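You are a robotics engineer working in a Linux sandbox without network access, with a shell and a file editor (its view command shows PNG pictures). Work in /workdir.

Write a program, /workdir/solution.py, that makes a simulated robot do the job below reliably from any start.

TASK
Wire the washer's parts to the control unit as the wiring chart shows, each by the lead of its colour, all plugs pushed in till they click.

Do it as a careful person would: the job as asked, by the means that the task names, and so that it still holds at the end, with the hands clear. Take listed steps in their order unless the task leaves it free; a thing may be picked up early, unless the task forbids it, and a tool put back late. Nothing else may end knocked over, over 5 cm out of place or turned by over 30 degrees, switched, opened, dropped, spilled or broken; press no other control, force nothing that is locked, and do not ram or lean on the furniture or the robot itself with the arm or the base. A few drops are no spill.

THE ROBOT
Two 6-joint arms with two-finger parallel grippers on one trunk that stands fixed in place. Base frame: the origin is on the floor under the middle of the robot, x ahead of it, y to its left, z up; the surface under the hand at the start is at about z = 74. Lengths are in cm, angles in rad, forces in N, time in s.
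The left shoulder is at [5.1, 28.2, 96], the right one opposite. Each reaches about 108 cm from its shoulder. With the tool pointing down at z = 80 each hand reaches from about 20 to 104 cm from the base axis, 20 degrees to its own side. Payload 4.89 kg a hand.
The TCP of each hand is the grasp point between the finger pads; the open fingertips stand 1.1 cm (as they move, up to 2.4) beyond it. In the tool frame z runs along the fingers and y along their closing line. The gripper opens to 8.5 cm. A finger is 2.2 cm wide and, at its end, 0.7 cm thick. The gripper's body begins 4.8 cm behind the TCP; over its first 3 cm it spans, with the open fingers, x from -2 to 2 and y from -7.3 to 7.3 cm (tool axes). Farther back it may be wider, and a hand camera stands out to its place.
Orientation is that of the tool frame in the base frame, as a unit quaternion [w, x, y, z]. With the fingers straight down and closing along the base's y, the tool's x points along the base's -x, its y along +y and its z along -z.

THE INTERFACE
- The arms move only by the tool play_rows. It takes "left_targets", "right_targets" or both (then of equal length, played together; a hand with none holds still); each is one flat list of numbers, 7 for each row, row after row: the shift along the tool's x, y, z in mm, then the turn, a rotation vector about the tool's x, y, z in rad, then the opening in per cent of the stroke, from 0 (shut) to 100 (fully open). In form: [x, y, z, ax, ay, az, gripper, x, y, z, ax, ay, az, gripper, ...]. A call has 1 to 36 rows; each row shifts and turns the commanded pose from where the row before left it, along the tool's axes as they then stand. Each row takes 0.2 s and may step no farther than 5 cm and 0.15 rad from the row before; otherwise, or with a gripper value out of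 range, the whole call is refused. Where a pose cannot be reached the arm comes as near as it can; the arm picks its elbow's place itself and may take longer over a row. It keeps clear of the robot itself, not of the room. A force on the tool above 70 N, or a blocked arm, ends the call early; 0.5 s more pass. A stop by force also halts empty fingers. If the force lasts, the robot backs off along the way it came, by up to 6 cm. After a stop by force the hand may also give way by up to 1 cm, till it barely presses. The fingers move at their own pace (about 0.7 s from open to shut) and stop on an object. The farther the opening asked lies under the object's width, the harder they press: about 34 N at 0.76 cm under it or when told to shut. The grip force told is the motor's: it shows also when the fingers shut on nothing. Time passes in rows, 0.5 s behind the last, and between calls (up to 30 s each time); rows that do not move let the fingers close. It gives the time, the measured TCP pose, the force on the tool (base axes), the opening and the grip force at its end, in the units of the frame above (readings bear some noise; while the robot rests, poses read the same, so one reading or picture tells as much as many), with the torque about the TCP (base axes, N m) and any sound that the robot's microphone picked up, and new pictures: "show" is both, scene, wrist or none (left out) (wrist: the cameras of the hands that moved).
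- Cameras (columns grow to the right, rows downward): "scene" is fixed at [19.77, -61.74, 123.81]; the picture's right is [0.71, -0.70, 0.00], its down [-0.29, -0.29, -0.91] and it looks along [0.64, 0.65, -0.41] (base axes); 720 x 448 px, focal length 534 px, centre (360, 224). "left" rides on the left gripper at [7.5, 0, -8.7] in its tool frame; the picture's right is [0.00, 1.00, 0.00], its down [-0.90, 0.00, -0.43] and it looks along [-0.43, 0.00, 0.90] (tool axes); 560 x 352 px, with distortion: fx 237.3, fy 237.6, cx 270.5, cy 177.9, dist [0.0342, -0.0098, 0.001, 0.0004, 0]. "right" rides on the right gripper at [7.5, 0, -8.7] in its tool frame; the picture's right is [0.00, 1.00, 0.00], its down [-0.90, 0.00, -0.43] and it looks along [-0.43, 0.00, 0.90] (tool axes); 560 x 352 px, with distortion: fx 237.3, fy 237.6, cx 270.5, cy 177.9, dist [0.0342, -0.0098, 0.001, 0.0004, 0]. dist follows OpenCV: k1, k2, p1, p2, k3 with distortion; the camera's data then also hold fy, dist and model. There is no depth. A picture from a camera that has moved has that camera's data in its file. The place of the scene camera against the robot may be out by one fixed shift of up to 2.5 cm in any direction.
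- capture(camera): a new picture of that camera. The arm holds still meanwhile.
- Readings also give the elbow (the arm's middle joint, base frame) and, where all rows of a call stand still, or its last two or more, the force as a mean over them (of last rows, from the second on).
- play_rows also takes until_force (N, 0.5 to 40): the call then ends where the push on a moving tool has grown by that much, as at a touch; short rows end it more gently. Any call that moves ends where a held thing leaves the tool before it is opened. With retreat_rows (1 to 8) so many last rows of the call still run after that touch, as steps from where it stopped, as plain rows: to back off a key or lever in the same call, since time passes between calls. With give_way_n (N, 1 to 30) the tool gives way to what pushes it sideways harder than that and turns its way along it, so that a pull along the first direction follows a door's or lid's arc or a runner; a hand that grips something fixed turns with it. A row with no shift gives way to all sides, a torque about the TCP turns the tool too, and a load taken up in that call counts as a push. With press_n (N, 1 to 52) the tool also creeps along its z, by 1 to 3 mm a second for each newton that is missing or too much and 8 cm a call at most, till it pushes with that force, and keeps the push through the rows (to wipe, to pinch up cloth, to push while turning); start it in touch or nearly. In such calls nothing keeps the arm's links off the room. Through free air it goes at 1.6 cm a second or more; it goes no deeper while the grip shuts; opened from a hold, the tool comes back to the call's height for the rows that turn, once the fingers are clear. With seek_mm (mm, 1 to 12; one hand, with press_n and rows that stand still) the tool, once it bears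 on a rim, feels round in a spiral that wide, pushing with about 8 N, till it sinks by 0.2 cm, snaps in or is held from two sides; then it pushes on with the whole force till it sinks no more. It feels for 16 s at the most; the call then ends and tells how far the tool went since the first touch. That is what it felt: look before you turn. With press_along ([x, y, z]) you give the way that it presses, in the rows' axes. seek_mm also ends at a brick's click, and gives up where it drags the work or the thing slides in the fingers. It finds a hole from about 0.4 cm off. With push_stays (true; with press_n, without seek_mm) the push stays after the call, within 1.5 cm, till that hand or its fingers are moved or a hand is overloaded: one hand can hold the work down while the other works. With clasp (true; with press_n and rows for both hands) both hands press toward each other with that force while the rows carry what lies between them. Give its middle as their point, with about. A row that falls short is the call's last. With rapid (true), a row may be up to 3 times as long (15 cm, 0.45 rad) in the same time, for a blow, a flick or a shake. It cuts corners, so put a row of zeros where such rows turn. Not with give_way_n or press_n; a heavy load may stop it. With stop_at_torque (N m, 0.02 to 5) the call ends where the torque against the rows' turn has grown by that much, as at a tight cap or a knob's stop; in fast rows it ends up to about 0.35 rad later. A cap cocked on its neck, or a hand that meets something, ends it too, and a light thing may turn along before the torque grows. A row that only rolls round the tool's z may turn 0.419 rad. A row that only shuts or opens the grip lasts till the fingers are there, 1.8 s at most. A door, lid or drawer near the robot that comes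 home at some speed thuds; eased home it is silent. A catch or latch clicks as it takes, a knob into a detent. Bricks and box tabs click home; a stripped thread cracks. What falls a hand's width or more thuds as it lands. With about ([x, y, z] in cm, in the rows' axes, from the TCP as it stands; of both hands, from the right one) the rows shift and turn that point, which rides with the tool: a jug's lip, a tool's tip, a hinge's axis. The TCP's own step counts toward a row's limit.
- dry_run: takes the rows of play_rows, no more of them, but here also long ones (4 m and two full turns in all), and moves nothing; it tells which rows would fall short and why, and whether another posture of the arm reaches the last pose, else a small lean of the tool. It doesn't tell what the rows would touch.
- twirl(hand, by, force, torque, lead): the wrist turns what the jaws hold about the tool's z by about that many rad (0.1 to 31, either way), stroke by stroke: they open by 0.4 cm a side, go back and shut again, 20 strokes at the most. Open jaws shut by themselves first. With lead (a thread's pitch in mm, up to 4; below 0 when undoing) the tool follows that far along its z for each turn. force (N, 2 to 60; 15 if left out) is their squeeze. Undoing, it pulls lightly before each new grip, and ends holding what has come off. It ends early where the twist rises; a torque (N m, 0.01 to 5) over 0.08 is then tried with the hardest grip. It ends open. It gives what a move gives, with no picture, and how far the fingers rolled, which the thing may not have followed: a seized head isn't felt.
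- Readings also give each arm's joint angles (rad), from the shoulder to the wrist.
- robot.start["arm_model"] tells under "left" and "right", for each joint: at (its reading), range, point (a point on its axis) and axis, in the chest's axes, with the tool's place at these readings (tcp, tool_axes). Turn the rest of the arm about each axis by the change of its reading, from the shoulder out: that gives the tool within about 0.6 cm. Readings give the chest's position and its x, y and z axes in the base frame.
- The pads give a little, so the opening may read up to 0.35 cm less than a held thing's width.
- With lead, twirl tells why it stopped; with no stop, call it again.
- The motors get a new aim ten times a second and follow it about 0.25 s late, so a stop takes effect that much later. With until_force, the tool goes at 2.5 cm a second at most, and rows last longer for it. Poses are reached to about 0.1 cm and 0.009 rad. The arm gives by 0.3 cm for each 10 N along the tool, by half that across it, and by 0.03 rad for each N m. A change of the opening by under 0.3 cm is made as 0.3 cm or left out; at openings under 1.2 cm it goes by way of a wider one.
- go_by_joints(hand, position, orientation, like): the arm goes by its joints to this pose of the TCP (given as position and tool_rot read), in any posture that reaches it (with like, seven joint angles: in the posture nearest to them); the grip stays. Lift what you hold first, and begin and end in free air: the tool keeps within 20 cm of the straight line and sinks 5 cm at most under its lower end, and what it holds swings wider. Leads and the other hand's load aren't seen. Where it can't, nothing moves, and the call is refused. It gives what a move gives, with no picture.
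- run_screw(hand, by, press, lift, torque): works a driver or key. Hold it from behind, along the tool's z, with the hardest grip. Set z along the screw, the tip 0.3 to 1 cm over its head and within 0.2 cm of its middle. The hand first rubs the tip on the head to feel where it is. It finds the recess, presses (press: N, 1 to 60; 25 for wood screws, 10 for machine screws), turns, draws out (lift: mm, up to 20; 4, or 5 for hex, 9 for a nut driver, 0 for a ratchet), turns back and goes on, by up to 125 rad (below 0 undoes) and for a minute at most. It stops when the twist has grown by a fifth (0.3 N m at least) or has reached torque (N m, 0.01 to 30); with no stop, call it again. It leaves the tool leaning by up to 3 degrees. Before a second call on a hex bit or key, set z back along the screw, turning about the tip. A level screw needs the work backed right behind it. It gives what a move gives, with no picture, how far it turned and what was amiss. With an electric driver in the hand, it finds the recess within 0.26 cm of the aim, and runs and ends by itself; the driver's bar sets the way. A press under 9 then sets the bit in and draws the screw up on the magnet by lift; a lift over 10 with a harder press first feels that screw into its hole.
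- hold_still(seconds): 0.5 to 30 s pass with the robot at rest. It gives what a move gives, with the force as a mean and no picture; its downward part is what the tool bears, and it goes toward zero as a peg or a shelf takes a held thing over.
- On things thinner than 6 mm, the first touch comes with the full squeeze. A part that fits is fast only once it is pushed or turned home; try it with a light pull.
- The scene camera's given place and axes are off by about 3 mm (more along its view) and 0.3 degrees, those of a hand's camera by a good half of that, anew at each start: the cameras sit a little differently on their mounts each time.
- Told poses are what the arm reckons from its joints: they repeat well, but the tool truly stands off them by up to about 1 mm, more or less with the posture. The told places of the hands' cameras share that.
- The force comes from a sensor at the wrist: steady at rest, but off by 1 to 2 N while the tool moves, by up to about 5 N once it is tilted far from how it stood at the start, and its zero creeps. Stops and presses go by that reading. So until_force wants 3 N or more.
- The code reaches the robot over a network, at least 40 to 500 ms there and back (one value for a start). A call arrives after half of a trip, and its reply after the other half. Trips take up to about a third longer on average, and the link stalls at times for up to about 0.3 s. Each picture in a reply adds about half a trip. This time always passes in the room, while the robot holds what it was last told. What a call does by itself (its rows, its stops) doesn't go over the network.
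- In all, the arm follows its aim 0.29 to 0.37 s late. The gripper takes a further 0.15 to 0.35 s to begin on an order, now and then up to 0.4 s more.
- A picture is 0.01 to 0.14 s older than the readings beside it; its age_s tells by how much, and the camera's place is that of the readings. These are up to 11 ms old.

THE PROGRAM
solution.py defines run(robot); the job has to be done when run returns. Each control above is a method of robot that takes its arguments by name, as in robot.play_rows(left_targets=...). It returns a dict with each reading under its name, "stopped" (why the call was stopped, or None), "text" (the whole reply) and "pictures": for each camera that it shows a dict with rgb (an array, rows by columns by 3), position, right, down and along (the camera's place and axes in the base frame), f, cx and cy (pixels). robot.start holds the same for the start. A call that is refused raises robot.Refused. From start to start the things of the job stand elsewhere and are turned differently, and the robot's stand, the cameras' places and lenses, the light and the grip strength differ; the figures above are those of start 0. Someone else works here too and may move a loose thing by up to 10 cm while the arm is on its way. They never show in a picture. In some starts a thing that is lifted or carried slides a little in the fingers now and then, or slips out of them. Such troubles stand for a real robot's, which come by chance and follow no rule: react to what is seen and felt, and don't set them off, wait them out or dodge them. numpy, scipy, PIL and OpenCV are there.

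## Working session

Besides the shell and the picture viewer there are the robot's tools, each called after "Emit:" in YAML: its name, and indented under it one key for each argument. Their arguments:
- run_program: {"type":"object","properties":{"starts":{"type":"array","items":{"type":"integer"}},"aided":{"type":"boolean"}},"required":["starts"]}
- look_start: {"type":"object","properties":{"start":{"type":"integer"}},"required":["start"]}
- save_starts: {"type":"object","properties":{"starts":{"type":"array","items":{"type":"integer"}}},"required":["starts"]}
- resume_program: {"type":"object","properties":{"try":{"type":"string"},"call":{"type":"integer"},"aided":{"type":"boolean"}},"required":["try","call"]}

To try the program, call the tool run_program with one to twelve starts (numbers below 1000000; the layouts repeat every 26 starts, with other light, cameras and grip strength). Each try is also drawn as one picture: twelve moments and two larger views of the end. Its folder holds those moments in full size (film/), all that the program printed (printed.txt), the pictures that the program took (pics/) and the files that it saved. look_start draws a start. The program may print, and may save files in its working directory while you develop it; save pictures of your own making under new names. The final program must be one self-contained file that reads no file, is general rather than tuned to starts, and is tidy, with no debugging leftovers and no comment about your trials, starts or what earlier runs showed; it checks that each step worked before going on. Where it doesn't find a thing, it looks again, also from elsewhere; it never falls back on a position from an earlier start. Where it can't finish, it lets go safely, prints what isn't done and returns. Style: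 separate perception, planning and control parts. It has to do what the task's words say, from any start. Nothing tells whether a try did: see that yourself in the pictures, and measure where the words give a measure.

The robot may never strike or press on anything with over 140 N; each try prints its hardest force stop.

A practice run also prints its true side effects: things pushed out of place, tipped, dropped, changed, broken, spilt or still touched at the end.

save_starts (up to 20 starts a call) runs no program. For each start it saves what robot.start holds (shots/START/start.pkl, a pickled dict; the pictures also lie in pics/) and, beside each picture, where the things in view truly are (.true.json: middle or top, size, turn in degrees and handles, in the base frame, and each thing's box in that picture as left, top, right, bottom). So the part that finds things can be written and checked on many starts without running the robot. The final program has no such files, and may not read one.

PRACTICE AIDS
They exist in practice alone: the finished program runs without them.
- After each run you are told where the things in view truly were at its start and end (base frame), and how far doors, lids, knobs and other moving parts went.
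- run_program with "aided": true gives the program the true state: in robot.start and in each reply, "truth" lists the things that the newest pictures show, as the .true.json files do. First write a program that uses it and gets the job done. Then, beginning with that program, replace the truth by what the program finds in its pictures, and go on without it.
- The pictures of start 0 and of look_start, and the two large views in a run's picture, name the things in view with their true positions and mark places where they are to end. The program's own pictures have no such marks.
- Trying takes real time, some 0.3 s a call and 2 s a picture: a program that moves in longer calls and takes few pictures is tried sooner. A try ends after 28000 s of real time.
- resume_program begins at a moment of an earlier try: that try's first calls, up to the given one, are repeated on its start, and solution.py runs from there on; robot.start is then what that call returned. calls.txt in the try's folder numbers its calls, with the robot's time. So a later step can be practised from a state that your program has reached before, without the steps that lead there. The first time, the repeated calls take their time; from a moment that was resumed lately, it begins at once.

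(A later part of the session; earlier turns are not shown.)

```bash
cd /workdir && wc -l src/*.py && cat dev/build.sh && cat dev/wrap.py
```

```text
   68 src/00_head.py
  134 src/10_camera.py
  138 src/20_sockets.py
   28 src/25_colour.py
  114 src/30_chart.py
  326 src/40_leads.py
  193 src/50_plan.py
   70 src/60_arms.py
  311 src/70_work.py
 1382 total
#!/bin/bash
# usage: build.sh [extra files...]   (no arguments: the final file, without note() lines)
cd /workdir
if [ $# -eq 0 ]; then cat src/*.py | grep -v '^ *note(' > solution.py; else cat src/*.py "$@" dev/wrap.py > solution.py; fi
python3 -m py_compile solution.py && wc -l solution.py


# ---- dev logging
import pickle as _pk
_run = run
_LOG = []
class _Proxy:
    def __init__(s, r):
        s._r = r; s.start = r.start; s.Refused = r.Refused; s.n = 0; s._keep('start', {}, r.start)
    def _keep(s, name, kw, r):
        d = {k: v for k, v in r.items() if k != 'pictures'}
        d['pictures'] = {c: {**p, 'rgb': cv2.imencode('.png', p['rgb'])[1]} for c, p in (r.get('pictures') or {}).items()}
        d['call'] = (s.n, name, kw); _LOG.append(d)
    def __getattr__(s, name):
        f = getattr(s._r, name)
        def g(**kw):
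            r = f(**kw); s.n += 1; s._keep(name, kw, r); return r
        return g
_NOTES = []
def note(kind, *data):
    _NOTES.append((len(_LOG) - 1, kind, data))
def run(robot):
    import traceback
    try:
        _run(_Proxy(robot))
    except Exception:
        traceback.print_exc()
    _pk.dump(_LOG, open('log.pkl', 'wb'))
    try:
        def plain(o):
            if hasattr(o, '__dataclass_fields__'): return {'_': type(o).__name__, **{k: plain(getattr(o, k)) for k in o.__dataclass_fields__}}
            if isinstance(o, (list, tuple)): return type(o)(plain(x) for x in o)
            if isinstance(o, dict): return {k: plain(v) for k, v in o.items()}
            return o
        _pk.dump(plain(_NOTES), open('notes.pkl', 'wb'))
    except Exception:
        traceback.print_exc()
```

```bash
cd /workdir && cat src/00_head.py src/10_camera.py src/20_sockets.py
```

```text
"""Wire the washer's parts to the control unit as the wiring chart shows.

Perception reads the chart, finds the sockets and follows the leads with the hand cameras.
Planning chooses the next plug and a grip on it that touches nothing else.
Control moves the arms, pushes the plugs home and checks every step.
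Lengths are in cm, angles in rad, forces in N.
"""
import itertools
from collections import Counter
from dataclasses import dataclass, field, replace

import cv2
import numpy as np
from scipy import ndimage
from scipy.linalg import block_diag
from scipy.optimize import minimize
from scipy.spatial import cKDTree
from scipy.spatial.transform import Rotation

HANDS = ("left", "right")
UP = np.array([0.0, 0.0, 1.0])
DEG = np.pi / 180

TABLE_Z = 74.0
SOCKET_HOLE = (1.6, 1.0)             # width and height of the dark opening
SOCKET_RIM = (2.36, 1.76)
BODY = np.array([3.0, 1.9, 1.6])     # plug frame: origin mid body, x to the nose, z across the flats
NOSE = np.array([1.0, 1.5, 0.9])
BOOT = np.array([0.7, 0.8, 0.8])
LEAD_RADIUS = 0.22
STROKE = 8.5
# A finger by height above its tip: half its width, and how far it stands out beyond its pad's face.
FINGER = np.array([[0, 1.1, 0.75], [1.0, 1.1, 0.75], [1.7, 1.1, 1.4], [4.6, 1.4, 3.1], [6.0, 2.0, 3.6],
                   [8.8, 2.0, 5.0], [10.0, 3.8, 5.2]])


def unit(v):
    return v / np.linalg.norm(v, axis=-1, keepdims=True)


def rotation(vector):
    return Rotation.from_rotvec(vector).as_matrix()


def turn_between(a, b):
    """The rotation vector, in a's axes, that leads from orientation a to b."""
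    return Rotation.from_matrix(a.T @ b).as_rotvec()


def heading_frame(heading):
    return rotation(UP * heading)


def tool_axes(heading, pitch, roll=0.0):
    """Fingers down, camera behind them; pitch swings them toward the heading, roll to its left."""
    return (heading_frame(heading) @ rotation([roll, 0, 0]) @ rotation([0, -pitch, 0])
            @ np.diag([-1.0, 1.0, -1.0]))


def tool_pose(reply, hand):
    w, x, y, z = reply[hand + "_tool_rot"]
    return np.array(reply[hand + "_position"], float), Rotation.from_quat([x, y, z, w]).as_matrix()



def tip_reach(opening):
    """How far the fingertips stand beyond the TCP."""
    return np.interp(opening, [0, 3.0, 4.8, 6.5, STROKE], [2.4, 2.37, 2.25, 1.85, 1.1])

# ---------------------------------------------------------------- perception: cameras

class View:
    """One picture with the place and the lens of its camera."""

    def __init__(self, picture, tool, opening):
        self.rgb = picture["rgb"]
        self.grey = cv2.cvtColor(self.rgb, cv2.COLOR_RGB2GRAY).astype(np.float32)
        self.position = self.told = np.array(picture["position"], float)
        self.tint = np.ones(3, np.float32)
        u, _, vt = np.linalg.svd(np.array([picture[k] for k in ("right", "down", "along")], float))
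        self.axes = u @ vt
        self.focal = np.array([picture["f"], picture.get("fy", picture["f"])], float)
        self.centre = np.array([picture["cx"], picture["cy"]], float)
        self.dist = np.array(picture.get("dist", np.zeros(5)), float)
        self.tool, self.opening = tool, opening
        self.cache = {}

    def calibrate(self, mount, tint):
        self.position, self.tint = self.told + self.tool[1] @ mount, tint
        return self

    def project(self, points):
        """Pixels of the points; those behind the camera or far outside land outside the picture."""
        c = (np.asarray(points, float) - self.position) @ self.axes.T
        depth = np.maximum(c[..., 2], 1e-3)
        x, y = np.clip(c[..., 0] / depth, -1.6, 1.6), np.clip(c[..., 1] / depth, -1.2, 1.2)
        k1, k2, p1, p2, k3 = self.dist
        r = x * x + y * y
        gain = 1 + r * (k1 + r * (k2 + r * k3))
        u = x * gain + 2 * p1 * x * y + p2 * (r + 2 * x * x)
        v = y * gain + p1 * (r + 2 * y * y) + 2 * p2 * x * y
        return np.where(c[..., 2:] > 0.5, np.stack([u, v], -1) * self.focal + self.centre, -1e3)

    def rays(self, pixels):
        matrix = np.array([[self.focal[0], 0, self.centre[0]], [0, self.focal[1], self.centre[1]], [0, 0, 1]])
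        flat = cv2.undistortPoints(np.array(pixels, float).reshape(-1, 1, 2), matrix, self.dist).reshape(-1, 2)
        return unit(np.c_[flat, np.ones(len(flat))] @ self.axes)

    def on_plane(self, pixels, point, normal):
        rays = self.rays(pixels)
        return self.position + rays * ((point - self.position) @ normal / (rays @ normal))[:, None]

    def inside(self, pixels, margin=0):
        height, width = self.grey.shape
        return ((pixels[..., 0] >= margin) & (pixels[..., 0] <= width - 1 - margin)
                & (pixels[..., 1] >= margin) & (pixels[..., 1] <= height - 1 - margin))

    def rectify(self, image, centre, right, up, size, step):
        """The patch of a plane round centre, seen square on, with step cm to the pixel."""
        a, b = [(np.arange(n) - (n - 1) / 2) * step for n in (int(round(s / step)) for s in size)]
        pixels = self.project(centre + a[None, :, None] * right - b[:, None, None] * up).astype(np.float32)
        return cv2.remap(image, pixels[..., 0], pixels[..., 1], cv2.INTER_CUBIC, borderMode=cv2.BORDER_REPLICATE)


def sample(image, pixels, order=1):
    """The image's values at the pixels: blended, or with order 0 the nearest."""
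    if order == 0:
        cols, rows = (np.clip(np.round(pixels[..., k]).astype(int), 0, image.shape[1 - k] - 1) for k in (0, 1))
        return image[rows, cols]
    return ndimage.map_coordinates(image, [pixels[..., 1], pixels[..., 0]], order=1, mode="nearest")


def triangulate(origins, rays, weights=None):
    """The point nearest to all the rays, and its distance from each."""
    weights = np.ones(len(rays)) if weights is None else np.asarray(weights)
    across = np.eye(3) - rays[:, :, None] * rays[:, None, :]
    point = np.linalg.solve(np.einsum("n,nij->ij", weights, across) + 1e-9 * np.eye(3),
                            np.einsum("n,nij,nj->i", weights, across, origins))
    return point, np.linalg.norm(np.einsum("nij,nj->ni", across, point - origins), axis=1)


# Edges of an open finger: two ends and the way to the brighter side (tool axes, y from the pad's face).
FINGER_EDGES = [
    ((1.1, 0.15, 0.3), (1.1, 0.15, -2.3), (0, 1, 0)),
    ((1.1, 0.68, -0.9), (1.1, 0.68, -2.3), (0, -1, 0)),
    ((1.1, 0.25, -2.65), (1.1, 0.58, -2.65), (0, 0, 1)),
    ((0.4, 0.0, 1.1), (-0.4, 0.0, 1.1), (0, 0, 1)),
    ((-1.1, 0.0, 0.2), (-1.1, 0.0, -2.2), (-1, 0, 0)),
]


def mount_error(views):
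    """How far a hand's camera sits from its told place (tool axes), judged by the open fingers."""
    view = views[0]
    position, axes = view.tool
    image = cv2.GaussianBlur(np.log(np.mean([v.grey for v in views], axis=0) + 10), (0, 0), 0.8)
    points, normals = [], []
    for (a, b, bright), side in itertools.product(FINGER_EDGES, (1, -1)):
        mirror = np.array([1, side, 1])
        line = position + (np.linspace(a, b, 12) + [0, view.opening / 2, 0]) * mirror @ axes.T
        pixels = view.project(line)
        normal = unit(pixels[-1] - pixels[0])[::-1] * [1, -1]
        normal *= np.sign(normal @ (view.project(line[0] + 0.05 * axes @ (bright * mirror)) - pixels[0]))
        points.append(line)
        normals.append(np.tile(normal, (len(line), 1)))
    points, normals = np.vstack(points), np.vstack(normals)
    points = points + view.position - view.told

    def mismatch(shift):
        pixels = view.project(points - (shift @ axes.T)[..., None, :])
        return -np.tanh(2 * (sample(image, pixels + normals) - sample(image, pixels - normals))).mean(-1)

    grid = np.array(list(itertools.product(np.arange(-0.48, 0.5, 0.06), repeat=3)))
    start = grid[np.argmin(mismatch(grid))]
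    return minimize(mismatch, start, method="Nelder-Mead",
                    options={"initial_simplex": start + 0.03 * np.eye(4, 3), "xatol": 1e-3}).x



def table_tint(views):
    """The colour in which a camera shows the grey table under the hand."""
    colours = []
    for view in views:
        spots = np.array([[x, y, 0] for x in range(-4, 13) for y in range(-20, 21)]) + [*view.tool[0][:2], TABLE_Z]
        pixels = np.round(view.project(spots)).astype(int)
        pixels = pixels[view.inside(pixels)]
        colours.append(view.rgb[pixels[:, 1], pixels[:, 0]][~hand_mask(view)[pixels[:, 1], pixels[:, 0]]])
    return np.median(np.vstack(colours), axis=0).astype(np.float32)


def hand_mask(view):
    """The pixels that the camera's own gripper hides."""
    if "hand" not in view.cache:
        mask = np.zeros(view.grey.shape, np.uint8)
        position, axes = view.tool
        for side, first in itertools.product((1, -1), range(len(FINGER) - 2)):
            corners = [[x * half, side * min(view.opening / 2 + y, 6.5), tip_reach(view.opening) - height]
                       for height, half, outer in FINGER[first:first + 2] for x in (1, -1) for y in (0, outer)]
            pixels = np.round(view.project(position + corners @ axes.T)).astype(np.int32)
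            cv2.fillConvexPoly(mask, cv2.convexHull(pixels), 1)
        view.cache["hand"] = cv2.dilate(mask, np.ones((7, 7))) > 0
    return view.cache["hand"]

# ---------------------------------------------------------------- perception: sockets

@dataclass
class Board:
    """The row of sockets from left to right; axes: into the sockets, to the left, up."""
    sockets: np.ndarray
    axes: np.ndarray

    @property
    def heading(self):
        return np.arctan2(self.axes[1, 0], self.axes[0, 0])

    @property
    def origin(self):
        return np.append(self.sockets[:, :2].mean(0), TABLE_Z)

    def local(self, points):
        """Depth behind the faces, distance left of the row's middle, height over the table."""
        return (points - self.origin) @ self.axes

    def place(self, points):
        return self.origin + np.asarray(points, float) @ self.axes.T


def socket_pattern(step, size):
    """The hole and the rim of a socket as masks of a rectified patch."""
    a, b = [np.abs(np.arange(n) - (n - 1) / 2) * step for n in (int(round(s / step)) for s in size)]

    def box(width, height):
        return np.outer(np.clip((height / 2 - b) / step + 0.5, 0, 1), np.clip((width / 2 - a) / step + 0.5, 0, 1))

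    return box(*SOCKET_HOLE), box(*SOCKET_RIM) - box(*SOCKET_HOLE)


def dark_windows(view):
    """Middles (pixels) and areas of the dark four-sided spots that lie within a bright frame."""
    grey = cv2.GaussianBlur(view.grey, (0, 0), 0.6)
    top = np.percentile(grey, 97)
    found = []
    for level in (0.5, 0.4, 0.3):
        count, labels, stats, middles = cv2.connectedComponentsWithStats((grey < level * top).astype(np.uint8), connectivity=4)
        for i in range(1, count):
            x, y, w, h, area = stats[i]
            if not (20 <= area <= 900 and 1.0 < w / h < 4.5 and view.inside(np.array([[x, y], [x + w, y + h]]), 4).all()):
                continue
            spot = (labels[y - 3:y + h + 3, x - 3:x + w + 3] == i).astype(np.uint8)
            patch = grey[y - 3:y + h + 3, x - 3:x + w + 3]
            hull = cv2.fillConvexPoly(np.zeros_like(spot), cv2.convexHull(cv2.findNonZero(spot)), 1)
            ring = cv2.dilate(spot, np.ones((5, 5))) > cv2.dilate(spot, np.ones((3, 3)))
            if (area > 0.88 * hull.sum() and np.percentile(patch[ring], 20) > 1.6 * np.median(patch[spot > 0])
                    and all(np.linalg.norm(middles[i] - m) > 3 for m, _ in found)):
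                found.append((middles[i], area))
    return found


def socket_candidates(views):
    """Points at which two or more views show a dark window of a socket's size."""
    spots = [(k, view.position, view.rays(middle)[0], area)
             for k, view in enumerate(views) for middle, area in dark_windows(view)]
    points = []
    for pair in itertools.combinations(spots, 2):
        origins, rays = np.array([s[1] for s in pair]), np.array([s[2] for s in pair])
        if pair[0][0] == pair[1][0] or rays[0] @ rays[1] > np.cos(8 * DEG):
            continue
        point, misses = triangulate(origins, rays)
        if misses.max() > 0.2 or not TABLE_Z + 1 < point[2] < TABLE_Z + 10:
            continue
        sizes = []
        for (k, origin, ray, area) in pair:
            distance, slant = (point - origin) @ ray, ray @ views[k].axes[2]
            sizes.append(area * distance ** 2 * slant ** 3 / views[k].focal.prod() / max(ray[0], 0.1))
        if all(0.55 < size / np.prod(SOCKET_HOLE) < 1.5 for size in sizes):
            points.append(point)
    return np.array(points).reshape(-1, 3)


def match_socket(view, point, axes, reach=0.6):
    """Where on the face through the point the view shows a socket, or None."""
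    step, inner = 0.025, np.array(SOCKET_RIM) - 0.25
    corners = point + np.array([[0, a, b] for a in (-1.5, 1.5) for b in (-1.1, 1.1)]) @ axes.T
    if not view.inside(view.project(corners), 2).all() or unit(point - view.position) @ axes[:, 0] < 0.45:
        return None
    patch = view.rectify(view.grey, point, -axes[:, 1], UP, inner + 2 * reach, step)
    pattern = cv2.GaussianBlur(socket_pattern(step, inner)[1].astype(np.float32), (0, 0), 2.0)
    score = cv2.matchTemplate(patch, pattern, cv2.TM_CCOEFF_NORMED)
    row, col = np.unravel_index(np.argmax(score), score.shape)
    if score[row, col] < 0.85 or not (0 < row < score.shape[0] - 1 and 0 < col < score.shape[1] - 1):
        return None

    def peak(a, b, c):
        return 0.5 * (a - c) / min(a - 2 * b + c, -1e-9)

    right = (col + peak(*score[row, col - 1:col + 2]) - (score.shape[1] - 1) / 2) * step
    down = (row + peak(*score[row - 1:row + 2, col]) - (score.shape[0] - 1) / 2) * step
    return point - right * axes[:, 1] - down * UP


def locate_socket(views, point, axes):
    """A socket's place from all the views that show it, or None if they don't fix it."""
    for reach in (0.7, 0.3):
        seen = [(view.position, match_socket(view, point, axes, reach)) for view in views]
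        origins = np.array([origin for origin, spot in seen if spot is not None])
        if len(origins) < 2:
            return None
        offsets = np.array([spot for _, spot in seen if spot is not None]) - origins
        rays = unit(offsets)
        if (rays @ rays.T).min() > np.cos(10 * DEG):
            return None
        point, misses = triangulate(origins, rays, 1 / (offsets ** 2).sum(1))
    return point if np.median(misses) < 0.15 else None


def row_axes(points):
    slope = np.polyfit(points[:, 1], points[:, 0], 1)[0]
    return heading_frame(-np.arctan(slope))


def find_board(views):
    """The level, straight row of sockets that the views show, or None."""
    points = socket_candidates(views)
    best = np.zeros((0, 3))
    for a, b in itertools.combinations(points[::max(1, len(points) // 60)], 2):
        way = (b - a) * [1, 1, 0]
        if abs(way[1]) < 10 or abs(way[0]) > 0.5 * abs(way[1]) or abs(a[2] - b[2]) > 0.5:
            continue
        row = points[np.linalg.norm(np.cross(points - a, unit(way)), axis=1) < 0.7]
        if len(np.unique(np.round(row[:, 1] / 3))) > len(np.unique(np.round(best[:, 1] / 3))):
            best = row
    if len(best) < 3:
        return None
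    axes = row_axes(best)
    best = best[np.argsort(-best[:, 1])]
    groups = np.split(best, np.flatnonzero(-np.diff(best[:, 1]) > 1.2) + 1)
    sockets = [locate_socket(views, np.median(group, axis=0), axes) for group in groups]
    sockets = np.array([socket for socket in sockets if socket is not None])
    return Board(sockets, row_axes(sockets)) if len(sockets) > 2 else None
```

```bash
cd /workdir && cat src/40_leads.py
```

```text
# ---------------------------------------------------------------- perception: leads and plugs

VOXEL = 0.2
BEVEL = 0.1
EDGE_NOISE = 0.6
LOOSE = (1.5, 1.5, 1.5, 0.5, 0.25, 0.6)
CORNERS = np.array(list(itertools.product((-0.5, 0.5), repeat=3)))
BODY_BLOCK = CORNERS * BODY
NOSE_BLOCK = CORNERS * NOSE + [(BODY[0] + NOSE[0]) / 2, 0, 0]
BOOT_BLOCK = CORNERS * BOOT - [(BODY[0] + BOOT[0]) / 2, 0, 0]


@dataclass
class Plug:
    colour: str
    centre: np.ndarray
    axes: np.ndarray
    fit: float = 0.0                 # share of its outline that the pictures bear out

    def place(self, points):
        return self.centre + np.asarray(points, float) @ self.axes.T

    def local(self, points):
        return (points - self.centre) @ self.axes

    @property
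    def tip(self):
        return self.place([BODY[0] / 2 + NOSE[0], 0, 0])

    @property
    def heading(self):
        return np.arctan2(self.axes[1, 0], self.axes[0, 0])

    @property
    def roll(self):
        return np.arctan2(self.axes[2, 1], self.axes[2, 2])

    def stepped(self, step):
        """The plug shifted and turned along its own axes."""
        return replace(self, centre=self.place(step[:3]), axes=self.axes @ rotation(step[3:]))

    def in_tool(self, tool):
        return Plug(self.colour, (self.centre - tool[0]) @ tool[1], tool[1].T @ self.axes, self.fit)

    def carried_by(self, tool):
        return Plug(self.colour, tool[0] + tool[1] @ self.centre, tool[1] @ self.axes, self.fit)

    def surface(self):
        """Points that fill the body, the nose and the boot."""
        def fill(block):
            steps = [np.linspace(low, high, int((high - low) / 0.3) + 2) for low, high in zip(block[0], block[-1])]
            return np.stack(np.meshgrid(*steps), -1).reshape(-1, 3)
        return self.place(np.vstack([fill(block) for block in (BODY_BLOCK, NOSE_BLOCK, BOOT_BLOCK)]))


@dataclass
class Scene:
    """The loose plugs, the plugs in the sockets (by socket), and points along each colour's lead."""
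    loose: list = field(default_factory=list)
    plugged: dict = field(default_factory=dict)
    leads: dict = field(default_factory=dict)

    @property
    def plugs(self):
        return self.loose + list(self.plugged.values())


def colour_votes(view):
    """Per pixel: which colours it shows (a bit each), and whether something might hide a lead there."""
    if "votes" not in view.cache:
        labels, near = colour_labels(view), np.ones((3, 3), np.uint8)
        bits = sum(cv2.dilate((labels == i).astype(np.uint8), near) << i for i in range(len(COLOURS)))
        view.cache["votes"] = bits, (bits > 0) | (cv2.dilate((labels == DARK).astype(np.uint8), near) > 0)
    return view.cache["votes"]


def colour_hull(views, colour, board):
    """The points before the board that show this colour in three views and bare table in none."""
    index = COLOUR_INDEX[colour]
    heights = TABLE_Z + np.arange(VOXEL, 9, VOXEL)
    cells = [np.zeros((0, 3))]
    for view in views:
        pixels = np.argwhere(colour_labels(view) == index)[::2, ::-1]
        if len(pixels):
            rays = view.rays(pixels)
            rays = rays[rays[:, 2] < -0.2]
            points = view.position + rays[:, None] * ((heights - view.position[2]) / rays[:, 2:])[..., None]
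            local = board.local(points)
            cells.append(np.round(points[(local[..., 0] < -0.1) & (local[..., 0] > -45) & (np.abs(local[..., 1]) < 75)] / VOXEL))
    keys = np.unique((np.vstack(cells).astype(np.int64) + 1024) @ [1 << 24, 1 << 12, 1])
    points = (np.stack([keys >> 24, keys >> 12 & 4095, keys & 4095], 1) - 1024) * VOXEL
    votes, hidden = np.zeros(len(points), int), np.zeros(len(points), int)
    for view in views:
        pixels = view.project(points)
        inside = view.inside(pixels)
        bits, covered, hand = (sample(image, pixels, order=0) for image in (*colour_votes(view), hand_mask(view)))
        shows = inside & (bits >> index & 1 > 0)
        misses = inside & ~hand & ~shows
        keep = ~misses | covered
        points, votes, hidden = points[keep], (votes + shows)[keep], (hidden + misses)[keep]
    return points[(votes >= 3) & (hidden < votes - 1)]


def outline(view, plug, block, count):
    """Samples of the outline of the body or the nose: points in the plug's frame, outward normals in the picture."""
    corners = block - 2 * BEVEL * CORNERS
    pixels = view.project(plug.place(corners))
    order = cv2.convexHull(pixels.astype(np.float32), returnPoints=False)[:, 0]
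    points, normals = [np.zeros((0, 3))], [np.zeros((0, 2))]
    for a, b in zip(order, np.roll(order, -1)):
        way = pixels[b] - pixels[a]
        if np.linalg.norm(way) > 3:
            normal = unit(way)[::-1] * [1, -1]
            points.append(np.linspace(corners[a], corners[b], count + 2)[1:-1])
            normals.append(np.tile(normal * np.sign(normal @ (pixels[a] - pixels.mean(0))), (count, 1)))
    return np.vstack(points), np.vstack(normals)


def overlaps(view, plug, block, pixels):
    """Which pixels lie on this block of the plug, or right beside it."""
    hull = cv2.convexHull(view.project(plug.place(block)).astype(np.float32))
    return np.array([cv2.pointPolygonTest(hull, tuple(pixel), True) > -1.0 for pixel in pixels.tolist()], bool)


def colour_edges(view, colour, pixels, normals, reach):
    """How far along each normal the colour ends (pixels); nan where it doesn't end within reach."""
    step, side = 0.5, 5
    offsets = np.arange(-reach - side * step, reach + (side + 1) * step, step)
    lines = pixels[:, None] + offsets[:, None] * normals[:, None]
    shows = sample(colour_labels(view), lines, order=0) == COLOUR_INDEX[colour]
    ends = shows[:, side:-side - 1] & ~shows[:, side + 1:-side] & shows[:, side - 3:-side - 4] & ~shows[:, 2 * side:-1]
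    nearest = np.argmin(np.where(ends, np.abs(offsets[side:-side - 1]), np.inf), axis=1)
    window = lines[np.arange(len(pixels))[:, None], nearest[:, None] + np.arange(2 * side + 1)]
    profile = np.stack([sample(balanced(view)[..., k], window) for k in range(3)], -1)
    change = profile[:, 0] - profile[:, -1]
    share = np.einsum("nsk,nk->ns", profile - profile[:, -1:], change) / ((change ** 2).sum(1)[:, None] + 1e-6)
    found = offsets[nearest] + (np.clip(share, 0, 1).sum(1) - 0.5) * step
    return np.where(ends.any(1) & view.inside(pixels, reach), found, np.nan)


def white_edges(view, pixels, normals, reach):
    """How far along each normal the white of a nose ends (pixels); nan where it doesn't end within reach."""
    offsets = np.arange(-reach - 1, reach + 1.1, 0.25)
    lines = pixels[:, None] + offsets[:, None] * normals[:, None]
    white = np.min([sample(balanced(view)[..., k], lines) for k in range(3)], axis=0)
    drop = white[:, :-8] - white[:, 8:]
    best = np.argmax(drop, axis=1)
    found = (drop.max(1, initial=0) > 0.12) & (best > 0) & (best < drop.shape[1] - 1)
    return np.where(found, offsets[4:-4][best], np.nan)


def edge_equations(view, plug, reach, nose):
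    """For each outline sample: its miss (pixels), and how steps of the plug and of the picture change that."""
    scale = view.focal[0] / ((plug.centre - view.position) @ view.axes[2])
    reach = max(2.0, reach * scale)
    cover = NOSE_BLOCK if plug.local(view.position)[0] > 0 else BOOT_BLOCK
    parts = []
    for block, count, hider in [(BODY_BLOCK, 6, cover), (NOSE_BLOCK, 4, BODY_BLOCK)][:1 + nose]:
        points, normals = outline(view, plug, block, count)
        edge = view.project(plug.place(points)) + BEVEL * scale * normals
        free = ~overlaps(view, plug, hider, edge)
        points, normals, edge = points[free], normals[free], edge[free]
        misses = (colour_edges(view, plug.colour, edge, normals, reach) if block is BODY_BLOCK
                  else white_edges(view, edge, normals, reach))
        parts.append((points, normals, misses))
    points, normals, misses = map(np.concatenate, zip(*parts))
    steps = [view.project(plug.stepped(1e-3 * e).place(points)) - view.project(plug.place(points)) for e in np.eye(6)]
    return misses, np.einsum("snk,nk->ns", steps, normals) / 1e-3, np.c_[normals, np.full(len(normals), 0.5)]


def fit_plug(views, plug, reaches, slack=LOOSE, prior=None, drift=0.8, nose=True):
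    """Move the plug's body till its outline lies on the colour's edges in all views.

    reaches: how far edges are sought in each round (cm); slack: how far it may well be from the
    prior pose, in shift and turn along its own axes; drift: how far each picture may be out (pixels).
    """
    prior = prior or plug
    views = [view for view in views if view.inside(view.project(plug.centre), 4)]
    if not views:
        return replace(plug, fit=0.0)
    tie = (EDGE_NOISE / np.r_[slack, np.full(3 * len(views), drift)]) ** 2
    for reach in reaches:
        misses, slopes, normals = zip(*(edge_equations(view, plug, reach, nose) for view in views))
        misses, slopes = np.concatenate(misses), np.hstack([np.vstack(slopes), block_diag(*normals)])
        count, found = len(misses), ~np.isnan(misses)
        if found.sum() < 8:
            return replace(plug, fit=0.0)
        misses, slopes = misses[found], slopes[found]
        back = np.r_[plug.local(prior.centre), turn_between(plug.axes, prior.axes), np.zeros(3 * len(views))]
        step = np.zeros(len(tie))
        for _ in range(8):
            weight = 1 / (1 + ((misses - slopes @ step) / (3 * reach)) ** 2)
            step = np.linalg.solve(slopes.T * weight @ slopes + np.diag(tie), slopes.T * weight @ misses + tie * back)
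        plug = plug.stepped(step[:6])
        plug.fit = np.exp(-((misses - slopes @ step) / 0.6) ** 2 / 2).sum() / count
    return plug


def nose_first(views, plug):
    """The plug turned so that x leads to its white nose, and z points upward rather than down."""
    ends = plug.place([[sign * x, y, 0] for sign in (1, -1) for x in (1.85, 2.1, 2.35) for y in (-0.1, 0.1)])
    lead = 0.0
    for view in views:
        pixels = view.project(ends)
        if view.inside(pixels).all():
            white = sample(balanced(view), pixels, order=0).min(-1).reshape(2, -1).mean(1)
            lead += white[0] - white[1]
    axes = plug.axes * ([1, 1, 1] if lead >= 0 else [-1, -1, 1])
    return replace(plug, axes=axes * ([1, 1, 1] if axes[2, 2] >= 0 else [1, -1, -1]))


def clear_views(views, point):
    """The views that show the point and what is close round it, the nearest first."""
    def shows(view):
        pixels = view.project(point + 1.5 * CORNERS)
        return view.inside(pixels, 6).all() and sample(hand_mask(view), pixels, order=0).mean() < 0.3
    return sorted(filter(shows, views), key=lambda view: np.linalg.norm(view.position - point))


def plug_at(views, colour, points):
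    """The plug that best explains a thick clump of a colour's points."""
    middle = points.mean(0)
    along = np.linalg.svd(points[:, :2] - middle[:2])[2][0]
    middle[2] = max(middle[2] - 0.2, TABLE_Z + BODY[2] / 2)
    views = clear_views(views, middle)[:6]
    if len(views) < 2:
        return None
    best = Plug(colour, middle, np.eye(3))
    for turn in (0, 45, -45, 90):
        if best.fit < 0.6:
            guess = Plug(colour, middle, heading_frame(np.arctan2(along[1], along[0]) + turn * DEG))
            best = max(best, fit_plug(views, guess, (0.8, 0.6, 0.35, 0.2), nose=False), key=lambda plug: plug.fit)
    best = nose_first(views, best)

    def likelihood(plug):
        sunk = TABLE_Z - plug.place(BODY_BLOCK)[:, 2].min()
        return plug.fit - 0.5 * max(sunk - 0.15, 0) - 0.03 * abs(plug.axes[2, 1])

    rolled = [fit_plug(views, best.stepped([0, 0, 0, roll * DEG, 0, 0]), (0.4, 0.3, 0.2)) for roll in (0, 90, 45, -45)]
    return nose_first(views, max(rolled, key=likelihood))


def plug_in_socket(views, colour, points, board, index):
    """The plug of this colour that sits in the socket, however deep, or None."""
    seated = Plug(colour, board.sockets[index] - BODY[0] / 2 * board.axes[:, 0], board.axes)
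    if (np.abs(seated.local(points) + [0.3, 0, 0]) < BODY / 2).all(1).sum() * VOXEL ** 3 < 0.4 * BODY.prod():
        return None
    plug = fit_plug(clear_views(views, seated.centre)[:6], seated.stepped([-0.3, 0, 0, 0, 0, 0]), (0.7, 0.4, 0.2),
                    slack=(1.0, 0.1, 0.1, 0.03, 0.08, 0.08), nose=False)
    return plug if plug.fit > 0.35 and np.abs(seated.local(plug.centre)[1:]).max() < 0.5 else None


def loose_plugs(views, colour, points, known):
    """The plugs of a colour besides the known ones, sought where its points are thickest."""
    plugs, tried = list(known), [plug.centre for plug in known]
    while len(plugs) < 2 and len(tried) < 5:
        for middle in tried:
            points = points[np.linalg.norm(points - middle, axis=1) > 2.4]
        seeds = points[::5]
        crowd = cKDTree(points).query_ball_point(seeds, 1.0, return_length=True) if len(seeds) else np.zeros(1)
        if crowd.max() * VOXEL ** 3 < 1.6:
            break
        middle = seeds[np.argmax(crowd)]
        plug = plug_at(views, colour, seeds[(crowd > 0.6 * crowd.max()) & (np.linalg.norm(seeds - middle, axis=1) < 2.6)])
        if plug and plug.fit > 0.4 and all(np.linalg.norm(plug.centre - other.centre) > 1.5 for other in plugs):
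            plugs.append(plug)
            middle = plug.centre
        tried.append(middle)
    return plugs[len(known):]


def lead_core(points, plugs):
    """The middle line of a lead: the points outside its plugs, each drawn in to its neighbours' mean."""
    for plug in plugs:
        beside = plug.local(points + np.outer(np.clip(plug.centre[2] - points[:, 2], -3.0, 1.5), UP))
        points = points[(np.abs(beside[:, 0] - 0.3) > 2.3) | (np.linalg.norm(beside[:, 1:], axis=1) > 1.7)]
    if len(points) == 0:
        return points
    tree = cKDTree(points)
    seeds = points[np.unique(np.round(points / 0.4), axis=0, return_index=True)[1]]
    for _ in range(3):
        near = tree.query_ball_point(seeds, 0.7)
        seeds = np.array([points[i].mean(0) for i in near if len(i) > 4]).reshape(-1, 3)
    seeds[:, 2] = np.maximum(seeds[:, 2], TABLE_Z + LEAD_RADIUS)
    return seeds


def find_scene(views, board, wiring):
    scene = Scene()
    for colour, sockets in wiring.items():
        points = colour_hull(views, colour, board)
        plugged = {index: plug for index in sockets if (plug := plug_in_socket(views, colour, points, board, index))}
        loose = loose_plugs(views, colour, points, list(plugged.values()))
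        scene.plugged.update(plugged)
        scene.loose += loose
        scene.leads[colour] = lead_core(points, loose + list(plugged.values()))
    return scene


def plug_below(view, views, plug):
    """The plug refitted with a new, close view of it; None if it no longer lies where it did."""
    seen = fit_plug([view], plug, (0.5, 0.3, 0.15), slack=(0.4, 0.4, 0.08, 0.08, 0.05, 0.2))
    if seen.fit < 0.4 or np.linalg.norm(seen.centre - plug.centre) > 0.7:
        return None
    if np.linalg.norm(seen.centre - plug.centre) > 0.3:
        return seen
    return fit_plug([view] + clear_views(views, plug.centre)[:4], seen, (0.25, 0.2))


def squared(held):
    """A plug in tool axes as it lies once the pads are flat on its sides."""
    nose, across = unit(held.axes[:, 0] * [1, 0, 1]), np.array([0.0, 1.0, 0.0])
    return replace(held, centre=held.centre * [1, 0, 1], axes=np.column_stack([nose, across, np.cross(nose, across)]))


def plug_in_hand(view, held):
    """The held plug (tool axes) as the hand's own camera shows it now, or None."""
    expected = held.carried_by(view.tool)
    best = replace(expected, fit=0.0)
    for slide, drop, tilt in itertools.product((0, -0.8, 0.8), (0, -0.5), (0, 0.35, -0.35)):
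        if best.fit < 0.7:
            guess = expected.stepped([slide, 0, drop, 0, tilt, 0])
            plug = fit_plug([view], guess, (0.5, 0.3, 0.15, 0.1), (0.25, 0.02, 0.15, 0.01, 0.08, 0.01), nose=False)
            best = plug if plug.fit > best.fit + 0.05 else best
    return best.in_tool(view.tool) if best.fit > 0.4 else None
```

```bash
cd /workdir && cat src/50_plan.py src/60_arms.py
```

```text
# ---------------------------------------------------------------- planning: grips

# Fronts of the parts and of what stands on them: depth behind the sockets' faces, and height.
WALLS = [(0.0, 9.3), (1.0, 13.5)]
CAMERA_BOX = CORNERS * [4.0, 5.0, 4.5] + [7.5, 0, -12.0]      # from the fingertips, tool axes
MOST_TURN = 145 * DEG


@dataclass
class Grip:
    """A way to take a plug. quarter: how many quarter turns the hand is headed off the plug's nose."""
    plug: Plug
    quarter: int
    tip: np.ndarray
    axes: np.ndarray
    opening: float
    entry: np.ndarray                # the fingers come down this far off, and push leads aside from there
    cost: float

    def pose(self, offset=0.0, height=0.0):
        return self.tip + offset - (tip_reach(self.opening) + height) * self.axes[:, 2], self.axes

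    def following(self, plug):
        """The same grip on the plug's corrected place."""
        turn = heading_frame(plug.heading - self.plug.heading)
        return replace(self, plug=plug, tip=plug.centre + turn @ (self.tip - self.plug.centre),
                       axes=turn @ self.axes, entry=turn @ self.entry)


def wrapped(angle, period=2 * np.pi):
    return (angle + period / 2) % period - period / 2


def side_grips(plug, quarter):
    """Grips across the plug's sides; with quarter 0 the nose points away from the camera."""
    sign, heading = 1 - quarter, plug.heading + quarter * np.pi / 2
    slope, lean = sign * np.arcsin(plug.axes[2, 0]), sign * wrapped(plug.roll, np.pi / 2)
    rolls = np.r_[np.array([0, 7, -7, 14, -14]) * DEG, [lean] * int(abs(lean) > 16 * DEG)]
    for pitch, roll in itertools.product((8 * DEG, 15 * DEG), rolls[np.abs(rolls - lean) < 33 * DEG]):
        axes, askew = tool_axes(heading, pitch + slope, roll), abs(roll - lean)
        up = heading_frame(heading) @ rotation([roll, 0, 0]) @ UP
        width = BODY[1] * np.cos(askew) + BODY[2] * np.sin(askew)
        for slide, lift, gap in itertools.product((-0.35, 0.05, -0.8, -1.2), (-0.3, -0.1, 0.1, 0.3), (0.5, 0.28)):
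            cost = (0.15 * abs(slide + 0.35) + 0.6 * (lift + 0.3) ** 2 + 0.6 * askew + 0.4 * (0.5 - gap)
                    + 0.2 * (15 * DEG - pitch))
            for entry in (0, 1.5, -1.5, 3.0, -3.0, 4.5, -4.5):
                yield Grip(plug, quarter, plug.place([slide, 0, 0]) + lift * up, axes, width + 2 * gap,
                           entry * heading_frame(plug.heading)[:, 0], cost + bool(entry) * (0.15 + 0.02 * abs(entry)))


def end_grips(plug, quarter):
    """Grips from nose to boot, for a plug whose sides can't be reached."""
    for pitch, skew, back in itertools.product((20, 32), (0, 12, -12), (0.35, 0.7, 1.0)):
        axes = tool_axes(plug.heading + quarter * np.pi / 2 + skew * DEG, pitch * DEG)
        for middle, lift, opening in ((0.5, 0.27, 4.9), (0.0, 0.55, 3.9)):
            cost = 0.01 * (pitch - 20) + 0.015 * abs(skew) + 0.4 * (back - 0.35) + 0.8 * (lift - 0.27)
            yield Grip(plug, quarter, plug.place([middle, 0, 0]) - lift * axes[:, 2] + back * axes[:, 0], axes,
                       opening + 0.015 * abs(skew), np.zeros(3), cost)


def intrusion(tips, axes, openings, points, radius):
    """For each pose of the hand: how deep the worst of the points lies in the fingers or between them."""
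    if len(points) == 0:
        return np.zeros(len(tips))
    local = (points - tips[:, None]) @ axes
    height = -local[..., 2]
    half, outer = (np.interp(height, FINGER[:, 0], FINGER[:, k]) for k in (1, 2))
    depth = np.minimum(np.minimum(half - np.abs(local[..., 0]), height), openings[:, None] / 2 + outer - np.abs(local[..., 1]))
    return np.clip(depth.max(1) + radius, 0, 0.7)


def clearances(tips, axes, openings, board):
    """For each pose of the hand: how far it stays above the table, and off the parts on the board."""
    heights = np.array([0, 1.7, 3.2, 4.6, 6.0, 7.4, 8.8, 10.0, 13.0])
    half, outer = (np.interp(heights, FINGER[:, 0], FINGER[:, k]) for k in (1, 2))
    wide = np.minimum(openings[:, None] / 2 + outer, 6.5)
    corners = [np.stack(np.broadcast_arrays(x * half, y * wide, -heights), -1) for x in (1, -1) for y in (1, -1)]
    corners = np.concatenate(corners + [np.broadcast_to(CAMERA_BOX, (len(tips), 8, 3))], axis=1)
    depth, lateral, height = np.moveaxis(board.local(tips[:, None] + corners @ axes.transpose(0, 2, 1)), -1, 0)
    ends = board.local(board.sockets)[[0, -1], 1]
    beyond = np.maximum(lateral - ends[0], ends[1] - lateral) - 8.5
    walls = [np.maximum(np.maximum(front - depth, height - top), beyond) for front, top in WALLS]
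    return height.min(1), np.min(walls, axis=(0, 2))


def obstacles(plug, scene, centre, radius=9.0):
    """Points of the leads and of the other plugs near a place, without the plug's own tail."""
    own = plug.local(scene.leads[plug.colour])
    tail = (own[:, 0] < 0) & (own[:, 0] > -8) & (np.abs(own[:, 1]) < 0.6 - 0.12 * own[:, 0]) & (own[:, 2] < 1 - 0.3 * own[:, 0])
    leads = np.vstack([points[~tail] if colour == plug.colour else points for colour, points in scene.leads.items()])
    solids = np.vstack([other.surface() for other in scene.plugs if other is not plug] + [np.zeros((0, 3))])
    return (points[np.linalg.norm(points[:, :2] - centre[:2], axis=1) < radius] for points in (leads, solids))


def best_grip(plug, quarters, scene, board, failed):
    """The grip that is surest and disturbs least, unlike those that have failed; None if none is safe."""
    grips = [grip for quarter in quarters if abs(wrapped(plug.heading + quarter * np.pi / 2)) < MOST_TURN
             for grip in (end_grips if quarter % 2 else side_grips)(plug, quarter)]
    if not grips:
        return None
    tips, axes, openings, entries, costs = (np.array([getattr(grip, name) for grip in grips])
                                            for name in ("tip", "axes", "opening", "entry", "cost"))
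    leads, solids = obstacles(plug, scene, plug.centre)
    for share in (1.0, 0.5, 0.0):
        floor, wall = clearances(tips + share * entries, axes, openings, board)
        costs = costs + np.where((floor < 0.15) | (wall < 0.15), np.inf, 0.2 * np.clip(0.5 - wall, 0, 1))
        safe = np.isfinite(costs)
        poses = (tips + share * entries)[safe], axes[safe], openings[safe]
        costs[safe] += ((2.0 if share == 1 else 0.2) * intrusion(*poses, leads, LEAD_RADIUS + 0.05)
                        + 1.5 * intrusion(*poses, solids, 0.2))
    for old in failed:
        apart = (np.linalg.norm(tips + entries - old.tip - old.entry, axis=1) + np.abs(openings - old.opening)
                 + 2 * np.linalg.norm(axes - old.axes, axis=(1, 2)))
        costs = costs + 0.5 * np.exp(-apart / 0.8)
    best = np.argmin(costs)
    return replace(grips[best], cost=costs[best]) if np.isfinite(costs[best]) else None


# ---------------------------------------------------------------- planning: order of work

@dataclass
class Step:
    """Take a plug with a grip; then plug it into the socket, or lay it where it is easier to take."""
    grip: Grip
    socket: int
    direct: bool
    cost: float


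def free_spot(plug, scene, board):
    """The plug as it would lie flat at a near place where there is room to take it by its sides."""
    leads, solids = obstacles(plug, scene, plug.centre, 45.0)
    raised = leads[:, 2] > TABLE_Z + 0.9
    heading = board.heading + np.clip(wrapped(plug.heading - board.heading), -100 * DEG, 100 * DEG)
    axes = heading_frame(heading)
    lateral = board.local(plug.centre)[1]
    spots = board.place([[depth, side, BODY[2] / 2] for depth in np.arange(-20, -7.4, 0.5)
                         for side in np.clip(lateral + np.arange(-14, 14.1, 1.0), -52, 52)])
    spine = spots[:, None] + np.outer([-2, -0.7, 0.7, 2], axes[:, 0])

    def crowding(points, room):
        gaps = cKDTree(points[:, :2]).query(spine[..., :2])[0].min(1) if len(points) else np.inf
        return np.clip(room - gaps, 0, None)

    costs = (0.03 * np.linalg.norm(spots - plug.centre, axis=1) + 1.0 * crowding(solids, 3.0)
             + 0.3 * crowding(leads[raised], 3.5) + 0.3 * crowding(leads[~raised], 1.3) + 0.05 * crowding(leads[~raised], 2.5))
    for other in scene.plugs:
        if other.colour == plug.colour and other is not plug:
            span = np.linalg.norm(spots - other.centre, axis=1)
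            costs += 0.15 * np.clip(span - max(np.linalg.norm(plug.centre - other.centre), 45), 0, None)
    return Plug(plug.colour, spots[np.argmin(costs)], axes)


def pairs(scene, board, wiring):
    """Each loose plug with the socket it is to go to, such that no lead has to cross itself."""
    for colour, sockets in wiring.items():
        plugs = [plug for plug in scene.loose if plug.colour == colour]
        empty = [index for index in sockets if index not in scene.plugged]
        orders = [list(zip(plugs, order)) for order in itertools.permutations(empty, len(plugs))]
        yield from min(orders, key=lambda order: sum(np.sum((plug.centre - board.sockets[i]) ** 2) for plug, i in order))


def hindrance(plug, index, scene, board):
    """How much a lead from this socket would be in the way of the plugs that are still loose."""
    total = 0.0
    for other in scene.loose:
        if other is not plug:
            ahead, beside, _ = (other.centre - board.sockets[index]) @ board.axes
            if ahead > -7.5:
                total += 2.0 * np.clip((8.5 - abs(beside)) / 2, 0, 1)
            else:
                total += 0.6 * np.clip((5.5 - abs(beside)) / 2, 0, 1) * np.clip((ahead + 24) / 10, 0, 1)
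    return total


def next_step(scene, board, wiring, failed, shifts):
    """The step that is surest now and hinders the later ones least, or None.

    failed: the grips that didn't hold; shifts: how often the plug for each socket was laid elsewhere.
    """
    steps = []
    for plug, index in pairs(scene, board, wiring):
        order = 0.25 * (index != wiring[plug.colour][0]) + hindrance(plug, index, scene, board)
        grip = best_grip(plug, [0], scene, board, failed) if abs(plug.roll) < 50 * DEG else None
        if grip:
            steps.append(Step(grip, index, True, grip.cost + order))
        if not grip or grip.cost > 0.6 or order > 1.0:
            grip = best_grip(plug, range(4), scene, board, failed)
            if grip:
                steps.append(Step(grip, index, False, grip.cost + min(order, 1.0) + 0.7 + 0.5 * shifts[index]))
    return min(steps, key=lambda step: step.cost, default=None)


# ---------------------------------------------------------------- control: arms

class Arms:
    """Moves the hands along straight lines and keeps the newest readings."""

    def __init__(self, robot):
        self.robot, self.reply = robot, robot.start
        self.grip = dict.fromkeys(HANDS, STROKE)
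        self.calibration = dict.fromkeys(HANDS, (np.zeros(3), np.ones(3, np.float32)))
        self.clicked = False

    def pose(self, hand):
        return tool_pose(self.reply, hand)

    def opening(self, hand):
        return self.reply[hand + "_opening"]

    def force(self, hand):
        return np.array(self.reply[hand + "_wrist_force"], float)

    def view(self, hand):
        view = View(self.reply["pictures"][hand], self.pose(hand), self.opening(hand))
        return view.calibrate(*self.calibration[hand])

    def rows(self, hand, way, step):
        """Rows that lead through the poses of the way, by at most step cm each."""
        position, axes = self.pose(hand)
        rows = []
        for goal, goal_axes in way:
            turn = turn_between(axes, goal_axes)
            count = int(max(np.linalg.norm(goal - position) / step, np.linalg.norm(turn) / min(0.14, 0.06 * step))) + 1
            for _ in range(count):
                rows.append([*(10 * (goal - position) / count @ axes), *(turn / count)])
                axes = axes @ rotation(turn / count)
            position = goal
        return rows

    def play(self, rows, look=False, **options):
        """Play each hand's rows; False if something stopped them."""
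        length = max(len(part) for part in rows.values()) + 2 * look
        padded = {hand: [[*row, 100 * self.grip[hand] / STROKE] for row in part + [[0] * 6] * (length - len(part))]
                  for hand, part in rows.items()}
        for first in range(0, length, 36):
            targets = {hand + "_targets": [float(x) for row in part[first:first + 36] for x in row]
                       for hand, part in padded.items()}
            show = "wrist" if look and first + 36 >= length else "none"
            self.reply = self.robot.play_rows(**targets, show=show, **options)
            self.clicked |= "snap" in str(self.reply.get("heard")) or "click" in str(self.reply.get("heard"))
            if self.reply["stopped"]:
                return False
        return True

    def move(self, hand, *way, step=4.0, **options):
        return self.play({hand: self.rows(hand, way, step)}, **options)

    def shift(self, hand, offset, **options):
        position, axes = self.pose(hand)
        return self.move(hand, (position + offset, axes), **options)

    def set_grip(self, hand, opening, **options):
        self.grip[hand] = opening
        return self.play({hand: [[0] * 6]}, **options)

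    def look(self, ways):
        """Take the hands along their ways, and give the views from where they end."""
        if not self.play({hand: self.rows(hand, way, 4.5) for hand, way in ways.items()}, look=True):
            self.play({hand: [] for hand in ways}, look=True)
        return [self.view(hand) for hand in ways]
```

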